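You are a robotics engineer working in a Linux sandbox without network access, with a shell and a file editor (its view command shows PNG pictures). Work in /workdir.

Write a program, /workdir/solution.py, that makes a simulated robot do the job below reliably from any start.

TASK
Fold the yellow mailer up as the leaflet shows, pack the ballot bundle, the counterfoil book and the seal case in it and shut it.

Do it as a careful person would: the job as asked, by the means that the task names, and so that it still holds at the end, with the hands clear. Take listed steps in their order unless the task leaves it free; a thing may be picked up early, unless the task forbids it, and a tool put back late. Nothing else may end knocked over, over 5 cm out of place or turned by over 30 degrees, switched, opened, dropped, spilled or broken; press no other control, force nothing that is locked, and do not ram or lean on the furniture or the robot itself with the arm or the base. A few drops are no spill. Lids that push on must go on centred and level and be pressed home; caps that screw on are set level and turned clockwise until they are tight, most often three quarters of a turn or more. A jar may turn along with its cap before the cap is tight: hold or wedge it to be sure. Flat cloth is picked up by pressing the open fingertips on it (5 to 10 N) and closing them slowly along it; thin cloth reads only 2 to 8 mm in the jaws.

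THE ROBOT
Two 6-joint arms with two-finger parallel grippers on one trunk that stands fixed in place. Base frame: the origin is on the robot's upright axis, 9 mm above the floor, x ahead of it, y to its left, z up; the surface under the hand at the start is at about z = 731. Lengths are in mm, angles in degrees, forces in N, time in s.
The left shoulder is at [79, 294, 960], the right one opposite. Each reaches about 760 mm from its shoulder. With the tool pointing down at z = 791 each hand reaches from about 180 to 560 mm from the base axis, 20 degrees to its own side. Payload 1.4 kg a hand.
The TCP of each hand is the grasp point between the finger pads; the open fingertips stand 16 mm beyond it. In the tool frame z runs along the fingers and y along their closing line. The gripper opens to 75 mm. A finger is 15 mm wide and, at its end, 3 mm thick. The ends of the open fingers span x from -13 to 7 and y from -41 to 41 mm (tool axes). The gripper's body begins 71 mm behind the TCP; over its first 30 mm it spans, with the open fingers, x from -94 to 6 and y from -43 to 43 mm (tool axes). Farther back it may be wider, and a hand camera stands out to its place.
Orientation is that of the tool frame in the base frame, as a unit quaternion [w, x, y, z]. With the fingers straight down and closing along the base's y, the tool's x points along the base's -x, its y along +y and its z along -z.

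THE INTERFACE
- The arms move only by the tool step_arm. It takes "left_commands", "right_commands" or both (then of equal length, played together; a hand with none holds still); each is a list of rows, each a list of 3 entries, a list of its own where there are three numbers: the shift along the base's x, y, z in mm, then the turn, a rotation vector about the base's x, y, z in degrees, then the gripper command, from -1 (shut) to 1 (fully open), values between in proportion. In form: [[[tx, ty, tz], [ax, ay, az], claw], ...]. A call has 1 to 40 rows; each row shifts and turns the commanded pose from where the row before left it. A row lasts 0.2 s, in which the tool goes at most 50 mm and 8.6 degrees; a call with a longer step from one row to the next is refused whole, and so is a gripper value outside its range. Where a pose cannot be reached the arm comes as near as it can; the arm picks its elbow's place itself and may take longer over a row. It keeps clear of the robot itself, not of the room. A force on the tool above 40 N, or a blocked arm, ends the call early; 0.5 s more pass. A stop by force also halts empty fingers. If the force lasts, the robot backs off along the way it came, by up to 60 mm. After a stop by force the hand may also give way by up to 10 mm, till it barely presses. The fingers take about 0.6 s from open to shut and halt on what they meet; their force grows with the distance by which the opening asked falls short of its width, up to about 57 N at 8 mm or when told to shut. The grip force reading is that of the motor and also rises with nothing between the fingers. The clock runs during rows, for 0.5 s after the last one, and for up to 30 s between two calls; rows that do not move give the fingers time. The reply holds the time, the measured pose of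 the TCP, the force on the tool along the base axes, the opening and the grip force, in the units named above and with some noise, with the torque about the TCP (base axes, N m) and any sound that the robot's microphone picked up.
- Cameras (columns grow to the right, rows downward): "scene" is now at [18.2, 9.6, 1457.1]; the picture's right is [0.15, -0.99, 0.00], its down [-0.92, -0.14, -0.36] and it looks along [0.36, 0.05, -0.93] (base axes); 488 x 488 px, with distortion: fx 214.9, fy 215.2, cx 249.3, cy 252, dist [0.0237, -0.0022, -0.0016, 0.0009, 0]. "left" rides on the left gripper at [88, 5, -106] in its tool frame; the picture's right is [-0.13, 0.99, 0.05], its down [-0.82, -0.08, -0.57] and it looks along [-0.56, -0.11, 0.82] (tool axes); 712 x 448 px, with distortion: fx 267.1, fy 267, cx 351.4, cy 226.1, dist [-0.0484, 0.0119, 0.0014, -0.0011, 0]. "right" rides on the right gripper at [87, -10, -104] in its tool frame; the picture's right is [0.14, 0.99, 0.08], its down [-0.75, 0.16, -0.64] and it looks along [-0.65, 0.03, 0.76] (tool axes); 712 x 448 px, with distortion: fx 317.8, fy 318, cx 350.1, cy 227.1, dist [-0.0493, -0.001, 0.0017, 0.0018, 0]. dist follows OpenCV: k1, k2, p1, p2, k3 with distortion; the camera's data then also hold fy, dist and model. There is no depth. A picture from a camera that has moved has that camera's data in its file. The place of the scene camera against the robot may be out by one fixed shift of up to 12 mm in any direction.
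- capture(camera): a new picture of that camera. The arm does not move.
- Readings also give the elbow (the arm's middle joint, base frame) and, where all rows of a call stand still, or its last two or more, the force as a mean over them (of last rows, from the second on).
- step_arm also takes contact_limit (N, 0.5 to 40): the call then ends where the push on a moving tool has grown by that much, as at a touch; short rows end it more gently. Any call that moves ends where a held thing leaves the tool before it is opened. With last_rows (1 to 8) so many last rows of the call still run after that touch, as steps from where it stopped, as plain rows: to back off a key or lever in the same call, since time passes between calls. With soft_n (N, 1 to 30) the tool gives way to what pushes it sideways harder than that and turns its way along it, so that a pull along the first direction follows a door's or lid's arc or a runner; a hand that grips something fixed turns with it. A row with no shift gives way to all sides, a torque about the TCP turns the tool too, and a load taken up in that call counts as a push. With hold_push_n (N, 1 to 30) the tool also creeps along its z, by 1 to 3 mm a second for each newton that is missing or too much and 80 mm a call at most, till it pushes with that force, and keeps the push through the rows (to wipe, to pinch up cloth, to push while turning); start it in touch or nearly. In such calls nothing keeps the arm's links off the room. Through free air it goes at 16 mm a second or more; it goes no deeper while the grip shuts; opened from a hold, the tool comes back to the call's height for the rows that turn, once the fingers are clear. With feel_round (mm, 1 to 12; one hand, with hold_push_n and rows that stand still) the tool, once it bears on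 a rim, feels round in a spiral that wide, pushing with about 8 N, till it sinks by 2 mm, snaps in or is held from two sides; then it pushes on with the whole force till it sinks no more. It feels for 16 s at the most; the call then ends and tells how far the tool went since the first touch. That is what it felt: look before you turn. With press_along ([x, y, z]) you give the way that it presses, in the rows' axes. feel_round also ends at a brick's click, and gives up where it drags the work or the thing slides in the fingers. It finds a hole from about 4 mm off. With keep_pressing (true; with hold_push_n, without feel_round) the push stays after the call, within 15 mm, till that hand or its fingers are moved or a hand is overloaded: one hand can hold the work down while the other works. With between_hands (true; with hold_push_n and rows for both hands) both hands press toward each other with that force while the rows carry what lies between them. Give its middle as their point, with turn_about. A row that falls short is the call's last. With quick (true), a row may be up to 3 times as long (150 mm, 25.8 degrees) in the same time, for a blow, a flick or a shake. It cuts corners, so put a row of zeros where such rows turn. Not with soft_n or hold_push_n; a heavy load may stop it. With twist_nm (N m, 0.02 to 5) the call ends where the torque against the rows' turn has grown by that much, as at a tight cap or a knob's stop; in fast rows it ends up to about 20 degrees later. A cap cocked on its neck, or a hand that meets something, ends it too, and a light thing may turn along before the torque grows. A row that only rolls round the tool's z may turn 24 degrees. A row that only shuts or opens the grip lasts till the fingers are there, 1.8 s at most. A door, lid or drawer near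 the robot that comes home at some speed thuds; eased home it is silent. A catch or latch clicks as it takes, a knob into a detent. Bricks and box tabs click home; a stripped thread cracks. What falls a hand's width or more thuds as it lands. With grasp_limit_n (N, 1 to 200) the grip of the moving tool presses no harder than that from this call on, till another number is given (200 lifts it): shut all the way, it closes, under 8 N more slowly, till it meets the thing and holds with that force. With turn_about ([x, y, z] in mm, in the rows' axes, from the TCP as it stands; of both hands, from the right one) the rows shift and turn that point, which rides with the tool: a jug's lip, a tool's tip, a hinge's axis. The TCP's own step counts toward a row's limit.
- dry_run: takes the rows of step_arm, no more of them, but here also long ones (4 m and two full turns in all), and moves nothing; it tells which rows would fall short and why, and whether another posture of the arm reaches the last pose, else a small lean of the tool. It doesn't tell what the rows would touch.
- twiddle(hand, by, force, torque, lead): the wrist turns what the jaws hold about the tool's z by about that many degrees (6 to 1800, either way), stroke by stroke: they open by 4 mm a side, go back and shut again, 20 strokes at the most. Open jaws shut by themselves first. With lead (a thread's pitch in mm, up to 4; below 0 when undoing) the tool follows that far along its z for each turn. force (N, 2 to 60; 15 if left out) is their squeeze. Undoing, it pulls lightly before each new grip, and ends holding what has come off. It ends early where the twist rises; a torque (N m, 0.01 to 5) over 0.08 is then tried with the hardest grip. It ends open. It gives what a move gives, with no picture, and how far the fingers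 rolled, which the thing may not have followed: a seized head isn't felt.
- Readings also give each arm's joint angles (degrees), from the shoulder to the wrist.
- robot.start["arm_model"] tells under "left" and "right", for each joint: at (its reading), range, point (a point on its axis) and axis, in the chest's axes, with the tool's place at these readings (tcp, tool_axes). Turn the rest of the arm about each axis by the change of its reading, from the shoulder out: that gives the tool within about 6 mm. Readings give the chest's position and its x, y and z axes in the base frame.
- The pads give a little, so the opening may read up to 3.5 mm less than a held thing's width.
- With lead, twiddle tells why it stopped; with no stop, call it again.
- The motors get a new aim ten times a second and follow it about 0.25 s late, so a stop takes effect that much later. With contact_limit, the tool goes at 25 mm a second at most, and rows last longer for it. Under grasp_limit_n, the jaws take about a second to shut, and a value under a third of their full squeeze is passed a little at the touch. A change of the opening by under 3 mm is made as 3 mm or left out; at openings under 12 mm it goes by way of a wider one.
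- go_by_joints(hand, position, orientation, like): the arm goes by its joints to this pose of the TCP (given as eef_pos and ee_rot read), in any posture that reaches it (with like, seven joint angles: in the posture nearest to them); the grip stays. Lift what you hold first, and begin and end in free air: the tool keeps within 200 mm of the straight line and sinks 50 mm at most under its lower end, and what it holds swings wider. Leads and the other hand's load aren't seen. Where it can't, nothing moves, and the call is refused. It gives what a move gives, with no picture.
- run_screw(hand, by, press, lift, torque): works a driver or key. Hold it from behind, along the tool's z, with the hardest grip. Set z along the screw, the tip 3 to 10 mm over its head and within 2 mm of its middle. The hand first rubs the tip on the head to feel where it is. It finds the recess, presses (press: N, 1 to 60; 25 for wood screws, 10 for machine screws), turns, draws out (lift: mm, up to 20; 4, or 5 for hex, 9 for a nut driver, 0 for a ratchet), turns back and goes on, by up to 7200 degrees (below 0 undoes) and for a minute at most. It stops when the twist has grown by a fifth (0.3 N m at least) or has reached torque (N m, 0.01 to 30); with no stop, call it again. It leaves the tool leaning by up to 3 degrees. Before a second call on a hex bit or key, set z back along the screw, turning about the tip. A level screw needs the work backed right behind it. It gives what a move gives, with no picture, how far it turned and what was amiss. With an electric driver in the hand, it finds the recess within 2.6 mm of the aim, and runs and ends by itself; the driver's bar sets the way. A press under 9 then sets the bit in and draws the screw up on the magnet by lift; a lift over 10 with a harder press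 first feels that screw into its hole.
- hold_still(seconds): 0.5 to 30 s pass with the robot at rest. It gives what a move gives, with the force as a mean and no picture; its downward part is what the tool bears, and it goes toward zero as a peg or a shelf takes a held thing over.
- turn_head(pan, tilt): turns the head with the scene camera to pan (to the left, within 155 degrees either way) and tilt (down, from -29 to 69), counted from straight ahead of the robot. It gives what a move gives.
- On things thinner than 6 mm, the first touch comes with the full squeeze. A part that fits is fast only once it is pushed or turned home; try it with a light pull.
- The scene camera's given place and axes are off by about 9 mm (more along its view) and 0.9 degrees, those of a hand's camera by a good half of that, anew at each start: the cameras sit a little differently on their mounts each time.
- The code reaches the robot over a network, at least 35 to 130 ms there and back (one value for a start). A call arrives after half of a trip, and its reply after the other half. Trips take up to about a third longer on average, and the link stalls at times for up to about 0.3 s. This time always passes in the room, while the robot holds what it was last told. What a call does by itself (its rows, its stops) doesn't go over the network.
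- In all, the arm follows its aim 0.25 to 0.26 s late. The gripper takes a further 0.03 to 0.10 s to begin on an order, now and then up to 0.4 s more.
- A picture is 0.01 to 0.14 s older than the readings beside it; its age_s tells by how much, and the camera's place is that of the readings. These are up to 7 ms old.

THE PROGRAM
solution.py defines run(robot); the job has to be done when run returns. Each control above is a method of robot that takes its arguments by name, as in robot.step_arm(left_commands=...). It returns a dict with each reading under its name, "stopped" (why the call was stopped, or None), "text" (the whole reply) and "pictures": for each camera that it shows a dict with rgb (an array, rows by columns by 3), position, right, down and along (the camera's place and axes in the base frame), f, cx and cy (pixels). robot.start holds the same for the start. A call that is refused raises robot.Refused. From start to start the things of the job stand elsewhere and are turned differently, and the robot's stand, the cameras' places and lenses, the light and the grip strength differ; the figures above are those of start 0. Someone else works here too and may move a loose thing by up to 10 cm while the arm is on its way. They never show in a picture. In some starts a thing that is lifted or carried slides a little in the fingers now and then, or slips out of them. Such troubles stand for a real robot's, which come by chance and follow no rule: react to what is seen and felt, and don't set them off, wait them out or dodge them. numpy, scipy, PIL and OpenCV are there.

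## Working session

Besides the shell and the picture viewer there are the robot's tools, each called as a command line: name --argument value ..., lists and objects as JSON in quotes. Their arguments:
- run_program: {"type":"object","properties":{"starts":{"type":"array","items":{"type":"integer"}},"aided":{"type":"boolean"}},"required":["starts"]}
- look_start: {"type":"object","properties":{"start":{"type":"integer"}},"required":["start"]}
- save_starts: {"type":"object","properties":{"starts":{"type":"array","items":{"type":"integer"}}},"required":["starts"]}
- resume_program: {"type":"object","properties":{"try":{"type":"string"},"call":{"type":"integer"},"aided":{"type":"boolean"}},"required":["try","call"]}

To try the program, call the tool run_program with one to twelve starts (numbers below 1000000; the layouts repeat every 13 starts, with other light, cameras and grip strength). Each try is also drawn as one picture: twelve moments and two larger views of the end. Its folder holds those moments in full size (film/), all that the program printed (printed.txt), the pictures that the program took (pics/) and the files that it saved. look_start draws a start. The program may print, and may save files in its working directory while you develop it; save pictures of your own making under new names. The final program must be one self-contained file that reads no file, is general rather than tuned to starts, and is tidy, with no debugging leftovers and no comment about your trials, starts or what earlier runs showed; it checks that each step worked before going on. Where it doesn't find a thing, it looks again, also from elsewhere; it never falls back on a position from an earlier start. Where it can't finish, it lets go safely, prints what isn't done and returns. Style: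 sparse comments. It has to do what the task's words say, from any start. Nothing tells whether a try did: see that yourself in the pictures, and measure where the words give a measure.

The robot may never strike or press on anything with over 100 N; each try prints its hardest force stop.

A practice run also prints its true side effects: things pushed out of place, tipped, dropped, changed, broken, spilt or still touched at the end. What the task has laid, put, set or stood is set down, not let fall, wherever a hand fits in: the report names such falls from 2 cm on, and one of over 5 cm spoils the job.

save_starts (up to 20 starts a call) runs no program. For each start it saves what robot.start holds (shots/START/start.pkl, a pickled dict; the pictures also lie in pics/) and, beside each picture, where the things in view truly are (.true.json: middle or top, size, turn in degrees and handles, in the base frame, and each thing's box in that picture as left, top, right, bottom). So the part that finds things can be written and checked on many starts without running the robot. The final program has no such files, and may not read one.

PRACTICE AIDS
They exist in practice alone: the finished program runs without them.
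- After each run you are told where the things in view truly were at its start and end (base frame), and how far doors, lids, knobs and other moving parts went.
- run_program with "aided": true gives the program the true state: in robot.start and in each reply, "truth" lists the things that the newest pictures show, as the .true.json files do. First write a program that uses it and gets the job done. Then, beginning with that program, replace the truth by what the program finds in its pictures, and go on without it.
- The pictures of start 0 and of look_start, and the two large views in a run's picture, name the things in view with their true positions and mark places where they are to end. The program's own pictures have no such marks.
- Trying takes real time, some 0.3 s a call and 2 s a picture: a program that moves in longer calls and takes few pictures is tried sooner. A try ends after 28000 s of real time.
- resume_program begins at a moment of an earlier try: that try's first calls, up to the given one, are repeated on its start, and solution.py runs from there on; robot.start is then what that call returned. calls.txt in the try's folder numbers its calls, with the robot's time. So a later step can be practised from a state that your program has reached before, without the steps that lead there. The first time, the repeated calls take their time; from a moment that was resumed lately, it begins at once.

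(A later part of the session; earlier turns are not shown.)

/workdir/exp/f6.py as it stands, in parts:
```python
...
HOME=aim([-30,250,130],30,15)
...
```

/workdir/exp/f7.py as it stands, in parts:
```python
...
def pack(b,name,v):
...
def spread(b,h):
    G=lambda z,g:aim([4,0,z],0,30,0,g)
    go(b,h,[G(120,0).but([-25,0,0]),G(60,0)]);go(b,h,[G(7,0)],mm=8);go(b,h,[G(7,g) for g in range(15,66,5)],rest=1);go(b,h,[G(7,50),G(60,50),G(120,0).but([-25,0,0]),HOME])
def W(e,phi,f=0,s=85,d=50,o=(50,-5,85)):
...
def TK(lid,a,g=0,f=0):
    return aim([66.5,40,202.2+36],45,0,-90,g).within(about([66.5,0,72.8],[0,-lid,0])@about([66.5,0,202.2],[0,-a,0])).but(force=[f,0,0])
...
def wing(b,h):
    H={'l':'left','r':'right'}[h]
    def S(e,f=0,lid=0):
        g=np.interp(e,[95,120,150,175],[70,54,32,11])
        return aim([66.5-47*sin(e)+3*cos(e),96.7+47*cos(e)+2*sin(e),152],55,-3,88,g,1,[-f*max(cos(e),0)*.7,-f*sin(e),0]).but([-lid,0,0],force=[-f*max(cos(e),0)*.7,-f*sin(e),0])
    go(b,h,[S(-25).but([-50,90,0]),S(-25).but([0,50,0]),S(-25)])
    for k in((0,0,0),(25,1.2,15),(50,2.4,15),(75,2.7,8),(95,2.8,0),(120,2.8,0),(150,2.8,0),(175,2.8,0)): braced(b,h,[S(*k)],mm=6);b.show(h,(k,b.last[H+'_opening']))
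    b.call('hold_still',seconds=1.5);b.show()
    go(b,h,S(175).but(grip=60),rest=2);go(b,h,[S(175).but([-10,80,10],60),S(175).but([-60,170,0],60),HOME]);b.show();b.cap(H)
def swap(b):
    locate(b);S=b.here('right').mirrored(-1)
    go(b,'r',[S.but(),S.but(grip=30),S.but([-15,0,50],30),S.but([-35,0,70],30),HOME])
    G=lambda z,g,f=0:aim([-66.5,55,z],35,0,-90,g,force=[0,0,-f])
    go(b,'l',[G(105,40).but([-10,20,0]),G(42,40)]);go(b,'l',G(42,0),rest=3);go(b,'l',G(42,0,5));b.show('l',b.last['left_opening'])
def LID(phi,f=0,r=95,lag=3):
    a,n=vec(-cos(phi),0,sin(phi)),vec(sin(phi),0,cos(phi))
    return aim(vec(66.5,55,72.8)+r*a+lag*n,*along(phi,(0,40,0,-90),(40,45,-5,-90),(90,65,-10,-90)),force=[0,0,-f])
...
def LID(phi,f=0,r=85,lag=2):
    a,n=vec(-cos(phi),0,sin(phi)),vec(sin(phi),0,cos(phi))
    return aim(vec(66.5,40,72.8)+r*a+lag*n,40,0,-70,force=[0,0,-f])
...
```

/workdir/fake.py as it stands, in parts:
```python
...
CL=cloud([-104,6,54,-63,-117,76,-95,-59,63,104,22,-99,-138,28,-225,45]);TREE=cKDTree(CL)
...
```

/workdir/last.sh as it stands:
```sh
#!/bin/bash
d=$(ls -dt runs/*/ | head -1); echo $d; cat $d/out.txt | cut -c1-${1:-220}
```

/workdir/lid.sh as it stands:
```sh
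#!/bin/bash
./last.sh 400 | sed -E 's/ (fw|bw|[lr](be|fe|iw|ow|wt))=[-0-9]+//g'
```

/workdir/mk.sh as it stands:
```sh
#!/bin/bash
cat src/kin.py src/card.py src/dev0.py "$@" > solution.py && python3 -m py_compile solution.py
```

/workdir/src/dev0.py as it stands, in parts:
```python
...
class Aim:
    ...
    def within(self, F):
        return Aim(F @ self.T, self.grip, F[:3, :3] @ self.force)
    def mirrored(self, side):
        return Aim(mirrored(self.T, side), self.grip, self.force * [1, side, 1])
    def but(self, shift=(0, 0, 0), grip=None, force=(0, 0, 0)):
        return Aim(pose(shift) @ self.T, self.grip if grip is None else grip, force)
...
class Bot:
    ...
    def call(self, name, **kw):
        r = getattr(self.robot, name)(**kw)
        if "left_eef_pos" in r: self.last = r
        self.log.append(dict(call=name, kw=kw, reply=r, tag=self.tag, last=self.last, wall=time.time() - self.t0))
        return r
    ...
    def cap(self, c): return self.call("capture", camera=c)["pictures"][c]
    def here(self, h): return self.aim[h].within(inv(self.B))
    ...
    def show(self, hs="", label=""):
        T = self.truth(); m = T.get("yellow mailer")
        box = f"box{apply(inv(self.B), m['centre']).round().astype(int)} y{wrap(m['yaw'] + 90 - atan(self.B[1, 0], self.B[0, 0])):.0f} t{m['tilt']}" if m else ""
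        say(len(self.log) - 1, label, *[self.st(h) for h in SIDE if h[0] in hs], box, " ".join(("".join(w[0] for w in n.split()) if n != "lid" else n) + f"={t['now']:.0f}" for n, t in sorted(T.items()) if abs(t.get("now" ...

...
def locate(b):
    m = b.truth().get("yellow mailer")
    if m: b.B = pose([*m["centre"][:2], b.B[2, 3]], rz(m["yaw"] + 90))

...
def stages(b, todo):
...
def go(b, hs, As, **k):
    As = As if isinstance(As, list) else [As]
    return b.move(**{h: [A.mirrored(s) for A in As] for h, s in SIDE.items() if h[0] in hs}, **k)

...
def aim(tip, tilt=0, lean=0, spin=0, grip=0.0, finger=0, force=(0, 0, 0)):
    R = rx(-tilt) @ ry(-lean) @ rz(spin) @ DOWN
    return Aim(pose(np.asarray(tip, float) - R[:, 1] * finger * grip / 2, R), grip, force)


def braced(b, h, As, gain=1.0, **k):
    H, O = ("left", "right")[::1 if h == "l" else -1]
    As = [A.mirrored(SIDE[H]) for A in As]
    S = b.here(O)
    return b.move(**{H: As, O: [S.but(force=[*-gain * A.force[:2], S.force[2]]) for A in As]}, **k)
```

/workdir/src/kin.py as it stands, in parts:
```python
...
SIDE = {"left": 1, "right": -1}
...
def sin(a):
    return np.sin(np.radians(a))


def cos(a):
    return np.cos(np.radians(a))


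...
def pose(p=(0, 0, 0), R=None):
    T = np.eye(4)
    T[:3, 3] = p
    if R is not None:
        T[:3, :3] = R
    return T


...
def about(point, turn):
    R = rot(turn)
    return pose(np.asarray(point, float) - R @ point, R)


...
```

View /workdir/tmp/a.png

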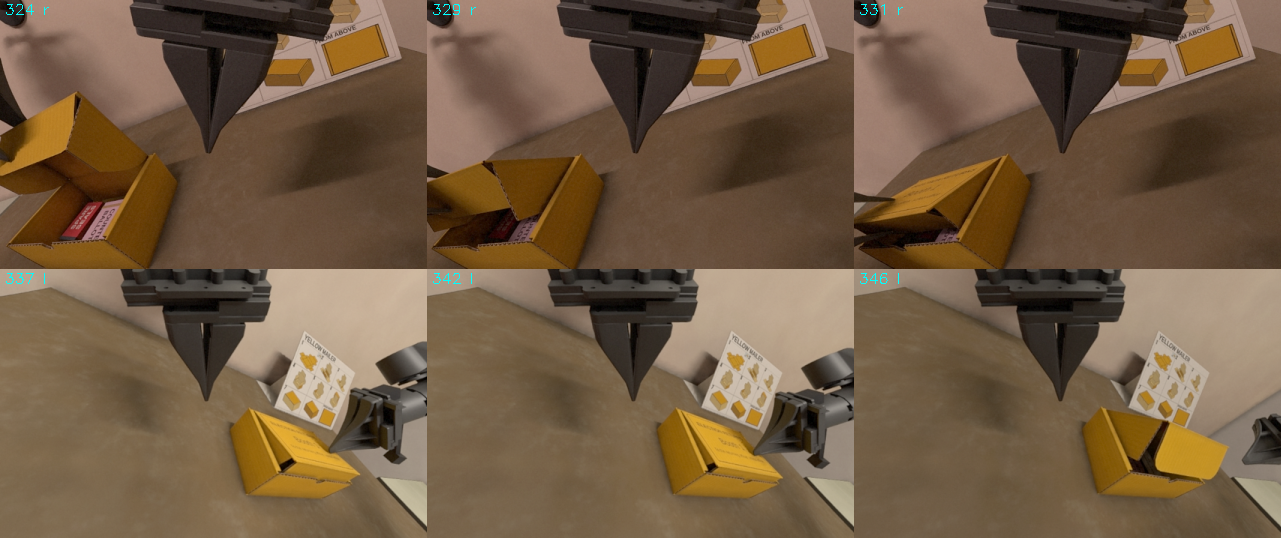

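```bash
cd /workdir && python3 - <<'E'
s=open('exp/f7.py').read()
s=s.replace("range(15,66,5)","range(15,56,5)").replace("w+8","w+5")
s=s.replace("((0,0,0),(25,1.2,15),(50,2.4,15),(75,2.7,8)","((0,0,0),(25,1.2,7),(50,2.4,4),(75,2.7,0)").replace("2*sin(e),152]","2*sin(e),140]")
s+='''
def sideclamp(b,h):
    locate(b);CL=lambda z,g,f=0:aim([-18,104.7,z],0,32,0,g,0,[0,0,-f])
    go(b,h,[CL(110,40).but([-20,0,0]),CL(42,40)]);go(b,h,CL(42,0),grasp_limit_n=35,rest=3);go(b,h,CL(42,0,5))
def tuck(b,h='r'):
    H={'l':'left','r':'right'}[h];o='lr'[h=='l'];O={'l':'left','r':'right'}[o]
    go(b,h,[TK(0,0,50).but([-60,190,-20]),TK(0,0,50).but([0,110,0]),TK(0,0,50)]);go(b,h,TK(0,0),grasp_limit_n=200,rest=3);b.show(h,b.last[H+'_opening'])
    for k in((-3,50,0,2),(-12,85,0,2.5),(-24,108,0,3)): braced(b,h,[TK(*k)],mm=8);b.show(h,k)
    braced(b,h,[TK(-8,70),TK(0,42)],mm=8);go(b,h,TK(0,42,30),rest=2);go(b,h,TK(0,42,30).but([0,85,10]));b.show()
    def S(a,f=0):
        g=np.interp(a,[95,120,150,175],[70,50,30,11]);return aim([66.5-48*sin(a)+3*cos(a),40,202.2+48*cos(a)+2*sin(a)],np.interp(a,[20,120],[50,35]),0,-90,g,-1,[f*.25,0,-f])
    go(b,h,[S(20).but([0,85,0]),S(20)]);b.show(h)
    for a,f in((45,0),(70,2.5),(95,5),(120,5),(132,4)): braced(b,h,[S(a,f)],mm=6);b.show(h,(a,b.last[H+'_opening']))
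    S=b.here(O).mirrored(SIDE[O]);go(b,o,[S.but(),S.but(grip=30),S.but([-15,40,50],30),S.but([-30,120,70],30),HOME]);b.show(h);b.cap(O)
def lower(b,h='r'):
    H={'l':'left','r':'right'}[h]
    for d in(15,30,45,58,70):
        A=aim([66.5-20,40,202.2-28],35,-10*min(1,d/45),-90,42).within(about([66.5,0,72.8],[0,-d,0])).but(force=[0,0,-2.5])
        go(b,h,A,mm=6);b.show(h,(d,b.last[H+'_opening']))
    b.cap('left')
def shut(b):
    go(b,'l',[LID(20,lag=50).but([0,100,0]),LID(20,lag=30)]);go(b,'l',LID(20,3),mm=6);b.show('l')
    S=b.here('right').mirrored(-1);go(b,'r',[S.but(grip=S.grip+4),S.but(-60*S.T[:3,2],S.grip+10)],mm=8);b.show('l');go(b,'r',HOME);b.cap('right')
    for p,f in((10,4),(0,4),(0,8),(0,12)): go(b,'l',LID(p,f),mm=5);b.show('l',(p,f))
    b.cap('right');go(b,'l',[LID(0),LID(0,lag=70)],mm=5);b.show('l');go(b,'l',HOME);b.call('hold_still',seconds=5);b.cap('left');b.cap('scene')
'''
open('exp/f7.py','w').write(s)
E
cat > exp/p0.py <<'E'
def main(b):
    b.B=pose([412,0,732.7]);go(b,'lr',HOME)
    stages(b,[lambda:(sideclamp(b,'r'),wing(b,'l')),lambda:(swap(b),wing(b,'r')),lambda:tuck(b),lambda:lower(b),lambda:shut(b)])
E
cat > exp/p1.py <<'E'
def main(b):
    def items():
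        locate(b);pack(b,'counterfoil book',-38);pack(b,'seal case',38);spread(b,'l');pack(b,'ballot bundle',0)
    stages(b,[lambda:0]*16+[items,lambda:(sideclamp(b,'r'),wing(b,'l')),lambda:(swap(b),wing(b,'r')),lambda:tuck(b),lambda:lower(b),lambda:shut(b)])
E
./mk.sh exp/f6.py exp/f7.py exp/p0.py; python3 fake.py | grep -E "reach|plate'|hands|time"; ./mk.sh exp/f6.py exp/f7.py exp/p1.py
```

```text
time 133 calls 79
```

resume_program --try "060_start0" --call 217 --aided true

```text
start 0: the program ran to its end; ended at 680 s after 117 calls; force stops 0; side effects: none; picture: runs/068_start0/film.png
truly, at the start (base frame, mm): yellow mailer middle [376.0, -17.0, 733.0], turned -98.0 degrees; ballot bundle middle [529.0, 334.0, 739.0], turned 98.0 degrees; yellow mailer inside top [380.0, -18.0, 734.0], turned -98.0 degrees; counterfoil book middle [549.0, -268.0, 739.0], turned 46.0 degrees; seal case middle [283.0, 393.0, 739.0], turned 85.0 degrees; yellow mailer left inner wall middle [406.0, 205.0, 733.0], turned to 0.0 degrees (shut 90.0, open 0.0); yellow mailer left wall top middle [401.0, 166.0, 733.0], turned to 0.0 degrees (shut 90.0, open 0.0); yellow mailer left front ear middle [294.0, 130.0, 733.0], turned to -0.0 degrees (shut 90.0, open 0.0); yellow mailer left outer wall middle [396.0, 126.0, 733.0], turned to 0.0 degrees (shut 90.0, open 0.0); yellow mailer left back ear middle [495.0, 103.0, 733.0], turned to 0.0 degrees (shut 90.0, open 0.0); yellow mailer front wall middle [275.0, -4.0, 733.0], turned to 0.0 degrees (shut 90.0, open 0.0); yellow mailer right inner wall middle [347.0, -240.0, 733.0], turned to 0.0 degrees (shut 90.0, open 0.0); yellow mailer right wall top middle [352.0, -201.0, 733.0], turned to 0.0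 degrees (shut 90.0, open 0.0); yellow mailer back wall middle [479.0, -31.0, 733.0], turned to 0.0 degrees (shut 90.0, open 0.0); yellow mailer left lid wing middle [596.0, 79.0, 733.0], turned to 0.0 degrees (shut 90.0, open 0.0); yellow mailer right outer wall middle [357.0, -161.0, 733.0], turned to -0.0 degrees (shut 90.0, open 0.0)
truly, at the end (base frame, mm): yellow mailer middle [398.0, -12.0, 733.0], turned -89.0 degrees; yellow mailer right wall top middle [401.0, -118.0, 806.0], turned to 85.9 degrees (shut 90.0, open 0.0); yellow mailer right outer wall middle [401.0, -121.0, 770.0], turned to 89.6 degrees (shut 90.0, open 0.0); yellow mailer right front ear middle [364.0, -118.0, 768.0], turned to 89.6 degrees (shut 90.0, open 0.0); yellow mailer left wall top middle [396.0, 93.0, 806.0], turned to 80.7 degrees (shut 90.0, open 0.0); yellow mailer right inner wall middle [401.0, -114.0, 770.0], turned to 93.5 degrees (shut 90.0, open 0.0); yellow mailer right lid wing middle [401.0, -108.0, 776.0], turned to 93.2 degrees (shut 90.0, open 0.0); yellow mailer left outer wall middle [396.0, 96.0, 770.0], turned to 89.7 degrees (shut 90.0, open 0.0); yellow mailer left front ear middle [359.0, 92.0, 768.0], turned to 89.6 degrees (shut 90.0, open 0.0); yellow mailer left inner wall middle [396.0, 89.0, 771.0], turned to 98.7 degrees (shut 90.0, open 0.0); yellow mailer lid middle [398.0, -12.0, 803.0], turned to 91.0 degrees (shut 90.0, open 0.0); yellow mailer front wall middle [331.0, -14.0, 769.0], turned to 89.3 degrees (shut 90.0, open 0.0); yellow mailer tuck flap middle [334.0, -14.0, 768.0], turned to 88.7 degrees (shut 90.0, open 0.0); yellow mailer back wall middle [464.0, -11.0, 769.0], turned to 91.0 degrees (shut 90.0, open 0.0); leaflet middle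 [750.0, -361.0, 864.0], turned -90.0 degrees
truly, parts that move: yellow mailer left inner wall turns from 90 (shut) to 0 (open) degrees: 0 at the start, 0 to 98.7 on the way, 98.7 at the end; yellow mailer left wall top turns from 90 (shut) to 0 (open) degrees: 0 at the start, 0 to 80.7 on the way, 80.7 at the end; yellow mailer left front ear turns from 90 (shut) to 0 (open) degrees: -0 at the start, -0 to 89.6 on the way, 89.6 at the end; yellow mailer left outer wall turns from 90 (shut) to 0 (open) degrees: 0 at the start, 0 to 89.7 on the way, 89.7 at the end; yellow mailer left back ear turns from 90 (shut) to 0 (open) degrees: 0 at the start, 0 to 89.6 on the way, 89.6 at the end; yellow mailer front wall turns from 90 (shut) to 0 (open) degrees: 0 at the start, 0 to 91 on the way, 89.3 at the end; yellow mailer right inner wall turns from 90 (shut) to 0 (open) degrees: 0 at the start, 0 to 93.6 on the way, 93.5 at the end; yellow mailer right wall top turns from 90 (shut) to 0 (open) degrees: 0 at the start, 0 to 86.8 on the way, 85.9 at the end
```

```bash
cd /workdir && ./lid.sh | awk '/^-- 17/{p=1} p||/array/' | sed -E 's/ [lr]\[[^]]*\]//' ; python3 sheet.py 068 3 0.6 300
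```

```text
counterfoil book (array([ -3. , -45. ,   9.3]), 0.0)
seal case (array([ 6. , 40. ,  9.3]), -2.0)
ballot bundle (array([-3. ,  4. ,  9.3]), 180.0)
-- 17
263 ((0, 0, 0), 69.6) e[-1.8  0.5 -1.8] F[ 3  0 -2] box[ 0 -4  0] y0 t0 llw=19 rlw=1
264 ((25, 1.2, 7), 69.6) e[-1.5 -0.1 -1.9] F[3 1 0] box[ 0 -4  0] y0 t0 llw=30 rlw=1
265 ((50, 2.4, 4), 69.6) e[-2.1  0.2 -1.9] F[3 2 0] box[ 0 -4  0] y0 t0 llw=51 lid=3 rlw=1
266 ((75, 2.7, 0), 69.6) e[-1.1 -0.8  0.3] F[3 4 0] box[ 0 -4  0] y0 t0 llw=74 lid=4 rlw=1
267 ((95, 2.8, 0), 69.8) e[-4.1 -2.5 -0.1] F[ 2  3 -1] box[ 0 -4  0] y0 t0 llw=97 lid=1
268 ((120, 2.8, 0), 55.0) e[-5.7 -3.6  1.9] F[ 0  1 -1] box[ 0 -4  0] y0 t0 llw=119 lid=-2
269 ((150, 2.8, 0), 38.9) e[-2.8 -1.2  2.2] F[-1  2  0] box[ 0 -4  0] y0 t0 llw=139 lid=-3
270 ((175, 2.8, 0), 24.2) e[-4.   0.9  0.5] F[-5  0  1] box[ 0 -4  0] y0 t0 llw=155 lid=-2
271  box[ 0 -3  0] y0 t0 llw=170
273  box[ 0 -3  0] y0 t0 llw=91 lid=-1 rlw=1
275 == mark t=566 box[ 0 -3  0] y0 t0 llw=91 lid=-1 rlw=1
-- 18
279 2.6 e[-3.7  1.8 -4.1] F[-1  0  4] box[-2  0  0] y1 t0 llw=91 lid=-1 rlw=1
281 ((0, 0, 0), 69.6) e[-1.9 -2.7 -7.4] F[ 4 -1  0] box[-2  0  0] y1 t0 llw=91 lid=1 rlw=3
282 ((25, 1.2, 7), 69.4) e[ 0.8 -2.7 -5.8] F[ 5 -2  0] box[-3 -1  1] y0 t1 llw=91 rlw=13
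283 ((50, 2.4, 4), 69.4) e[ 0.6 -6.6 -7.5] F[ 5 -4 -1] box[-4 -1  1] y0 t1 llw=91 rlw=32
284 ((75, 2.7, 0), 69.6) e[-2.  -1.9 -6.1] F[ 1 -3  1] box[-4 -1  0] y0 t0 lid=4 rlw=79
285 ((95, 2.8, 0), 69.6) e[-5.2  0.8 -5.7] F[ 0 -2  1] box[-3 -1  0] y0 t0 rlw=103
286 ((120, 2.8, 0), 53.8) e[-7.1  1.7 -5.8] F[ 3 -2  0] box[-3 -1  0] y0 t0 lid=-1 rlw=123
287 ((150, 2.8, 0), 31.9) e[-4.1 -2.7 -5.2] F[-3 -2  1] box[-3  0  0] y1 t0 lid=-1 rlw=146
288 ((175, 2.8, 0), 10.6) e[-3.4 -3.5 -6.5] F[ 0 -1  0] box[-3  0  0] y1 t0 rlw=171
289  box[-3  0  0] y1 t0 rlw=171
291  box[-3  0  0] y1 t0 llw=91 lid=-1 rlw=95
293 == mark t=603 box[-3  0  0] y1 t0 llw=91 lid=-1 rlw=95
-- 19
295 2.2 e[-1.8  0.1 -9.1] F[-1 -1  3] box[-3 -1  0] y0 t0 llw=91 lid=2 rlw=94 tf=-2
296 (-3, 50, 0, 2) e[ 0.4 -0.8  1. ] F[0 2 1] box[-3 -1  0] y1 t0 llw=91 lid=3 rlw=94 tf=45
297 (-12, 85, 0, 2.5) e[ 2.3 -1.3  3.4] F[-1  1  3] box[-3 -1  0] y1 t0 llw=91 lid=-4 rlw=94 tf=81
298 (-24, 108, 0, 3) e[ 0.4 -2.6  6.5] F[-4 -1  4] box[-3 -1  0] y1 t0 lid=-11 rlw=93 tf=102
301  box[-3 -2  0] y1 t0 llw=91 rlw=93 tf=41
302  e[-3.7 -2.1 -9.4] F[-1  0 -1] box[-3 -2  0] y1 t0 llw=91 lid=1 rlw=93 tf=41
303 (45, 70.1) e[ 3.3 -1.9 -1.7] F[ 4 -1  1] box[-3 -2  0] y1 t0 llw=91 lid=3 rlw=93 tf=44
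  >> 304  ['the left forearm leant on something, up to 4 N']
304 (70, 70.1) e[15.4 -2.1 15.4] F[ 4 -1  7] box[-3 -2  0] y1 t0 llw=91 lid=2 rlw=93 tf=46
  >> 305  ['the left forearm leant on something, up to 6 N']
305 (95, 69.8) e[31.2 -2.3 25.8] F[ 3 -2 12] box[-3 -2  0] y1 t0 llw=91 lid=-3 rlw=93 tf=67
  >> 306  ['the left forearm leant on something, up to 5 N']
306 (120, 49.9) e[22.7  2.2 19.8] F[-2 -1 12] box[-3 -2  0] y1 t0 llw=91 lid=5 rlw=93 tf=118
307 (132, 42.2) e[ -3.9  -2.4 -11.3] F[0 0 3] box[-3 -2  0] y1 t0 llw=91 lid=3 rlw=93 tf=138
308  e[ -3.7  -2.6 -11.5] F[0 0 3] box[-3 -2  0] y1 t0 llw=91 lid=3 rlw=93 tf=138
310 == mark t=638 box[-3 -2  0] y1 t0 llw=91 lid=3 rlw=93 tf=138
-- 20
311 (15, 42.2) e[ -2.4  -5.7 -11.5] F[4 1 1] box[-15  -6   0] y-1 t0 llw=90 lid=10 rlw=93 tf=142
312 (30, 42.5) e[ 2.  -4.3 -4.6] F[4 2 1] box[-17  -6   0] y-1 t0 llw=90 lid=23 rlw=93 tf=143
313 (45, 42.5) e[ 3.2 -3.2  1.1] F[1 0 3] box[-17  -6   0] y-1 t0 llw=90 lid=37 rlw=93 tf=143
314 (58, 42.7) e[ 0.5 -1.7 -5.4] F[0 0 5] box[-17  -6   0] y0 t0 llw=90 lid=56 rlw=93 tf=142
  >> 315  ['stopped in row 4 (right hand): the held thing left the tool; the commanded pose is now the measured one']
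316 (70, 42.0) e[-0.2 -2.1 -0.7] F[-2  0  6] box[-16  -5   0] y0 t0 llw=90 lid=67 rlw=93 tf=142
318 == mark t=648 box[-16  -5   0] y0 t0 llw=90 lid=67 rlw=93 tf=142
-- 21
320  e[-4.   5.3 -6. ] F[-2  2  5] box[-16  -5   0] y0 t0 llw=90 lid=72 rlw=93 tf=145
321  e[-2.7  3.6 -5.2] F[-1  0  2] box[-14  -7   0] y1 t0 llw=90 lid=71 rlw=93 tf=103
324 (10, 4) e[-2.3  3.3 -6.1] F[1 1 6] box[-14  -7   0] y1 t0 llw=89 lid=83 rlw=93 tf=96
325 (0, 4) e[-1.5  3.4 -1.2] F[1 2 5] box[-14  -7   0] y1 t0 llw=89 lid=91 rlw=93 tf=89
326 (0, 8) e[-1.5  4.2 -2.2] F[-1  1 11] box[-14  -7   0] y1 t0 llw=89 lid=91 rlw=93 tf=89
327 (0, 12) e[-1.8  4.8 -3. ] F[-1  2 15] box[-14  -7   0] y1 t0 llw=89 lid=91 rlw=93 tf=89
329  e[-0.7  1.  -0.1] F[ 0  0 -2] box[-14  -7   0] y1 t0 llw=89 lid=91 tf=89
334 == mark t=680 box[-14  -7   0] y1 t0 lid=91 rlw=93 tf=89
wall 345
runs/068_start0 (538, 1281, 3)
```

View /workdir/tmp/a.png

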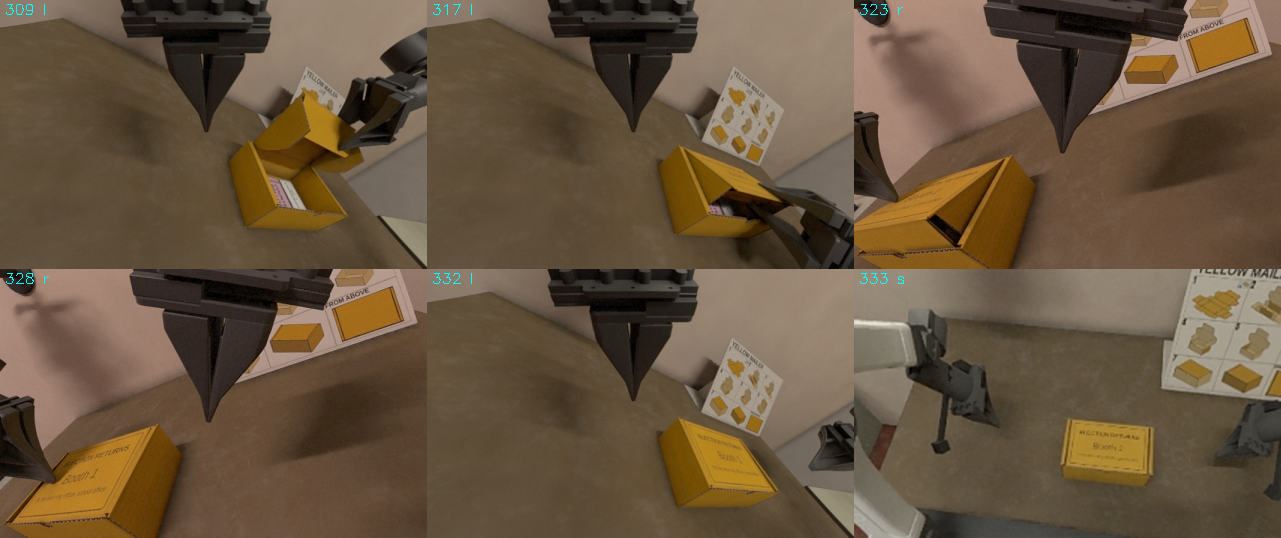

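```bash
cd /workdir && ls && ls src exp tmp runs | head -250 && cat mk.sh && wc -l src/*.py exp/f6.py exp/f7.py fake.py tmp/fitlib.py
```

```text
__pycache__
crop.py
exp
fake.py
last.sh
lid.sh
mk.sh
pics
runs
sheet.py
shots
solution.py
src
start0
tmp
exp:
e1.py
e2.py
e3.py
e4.py
e5.py
e6.py
e7.py
e8.py
e9.py
f1.py
f2.py
f3.py
f4.py
f5.py
f6.py
f7.py
h1.py
p0.py
p1.py

runs:
002_start0
004_start0
004_start13
005_start0
006_start0
007_start0
008_start0
009_start0
010_start0
011_start0
012_start0
013_start0
014_start0
015_start0
016_start0
017_start0
018_start0
019_start0
020_start0
021_start0
022_start0
023_start0
024_start0
025_start0
026_start0
027_start0
028_start0
029_start0
030_start0
031_start0
032_start0
033_start0
034_start0
035_start13
036_start13
037_start0
038_start0
039_start0
040_start0
041_start0
042_start0
043_start0
044_start0
045_start0
046_start0
047_start0
048_start0
049_start0
050_start0
051_start0
052_start0
053_start0
054_start0
055_start0
056_start0
057_start0
058_start0
059_start0
060_start0
061_start0
062_start0
063_start0
064_start0
065_start0
066_start0
067_start0
068_start0

src:
cam.py
card.py
dev0.py
kin.py

tmp:
D.pkl
D2.pkl
a.png
all.png
clear.py
coll.py
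coll2.py
fit0.py
fit1.py
fit2.py
fit3.py
fitlib.py
fr.py
g1.py
hand.py
kin0.py
kp.py
mean.pkl
o1.py
o2.py
o3.py
opt.py
rect.py
summ.py
summ2.py
t1.py
who.py
#!/bin/bash
cat src/kin.py src/card.py src/dev0.py "$@" > solution.py && python3 -m py_compile solution.py
   31 src/cam.py
   41 src/card.py
  202 src/dev0.py
  124 src/kin.py
  124 exp/f6.py
  128 exp/f7.py
   59 fake.py
   56 tmp/fitlib.py
  765 total
```

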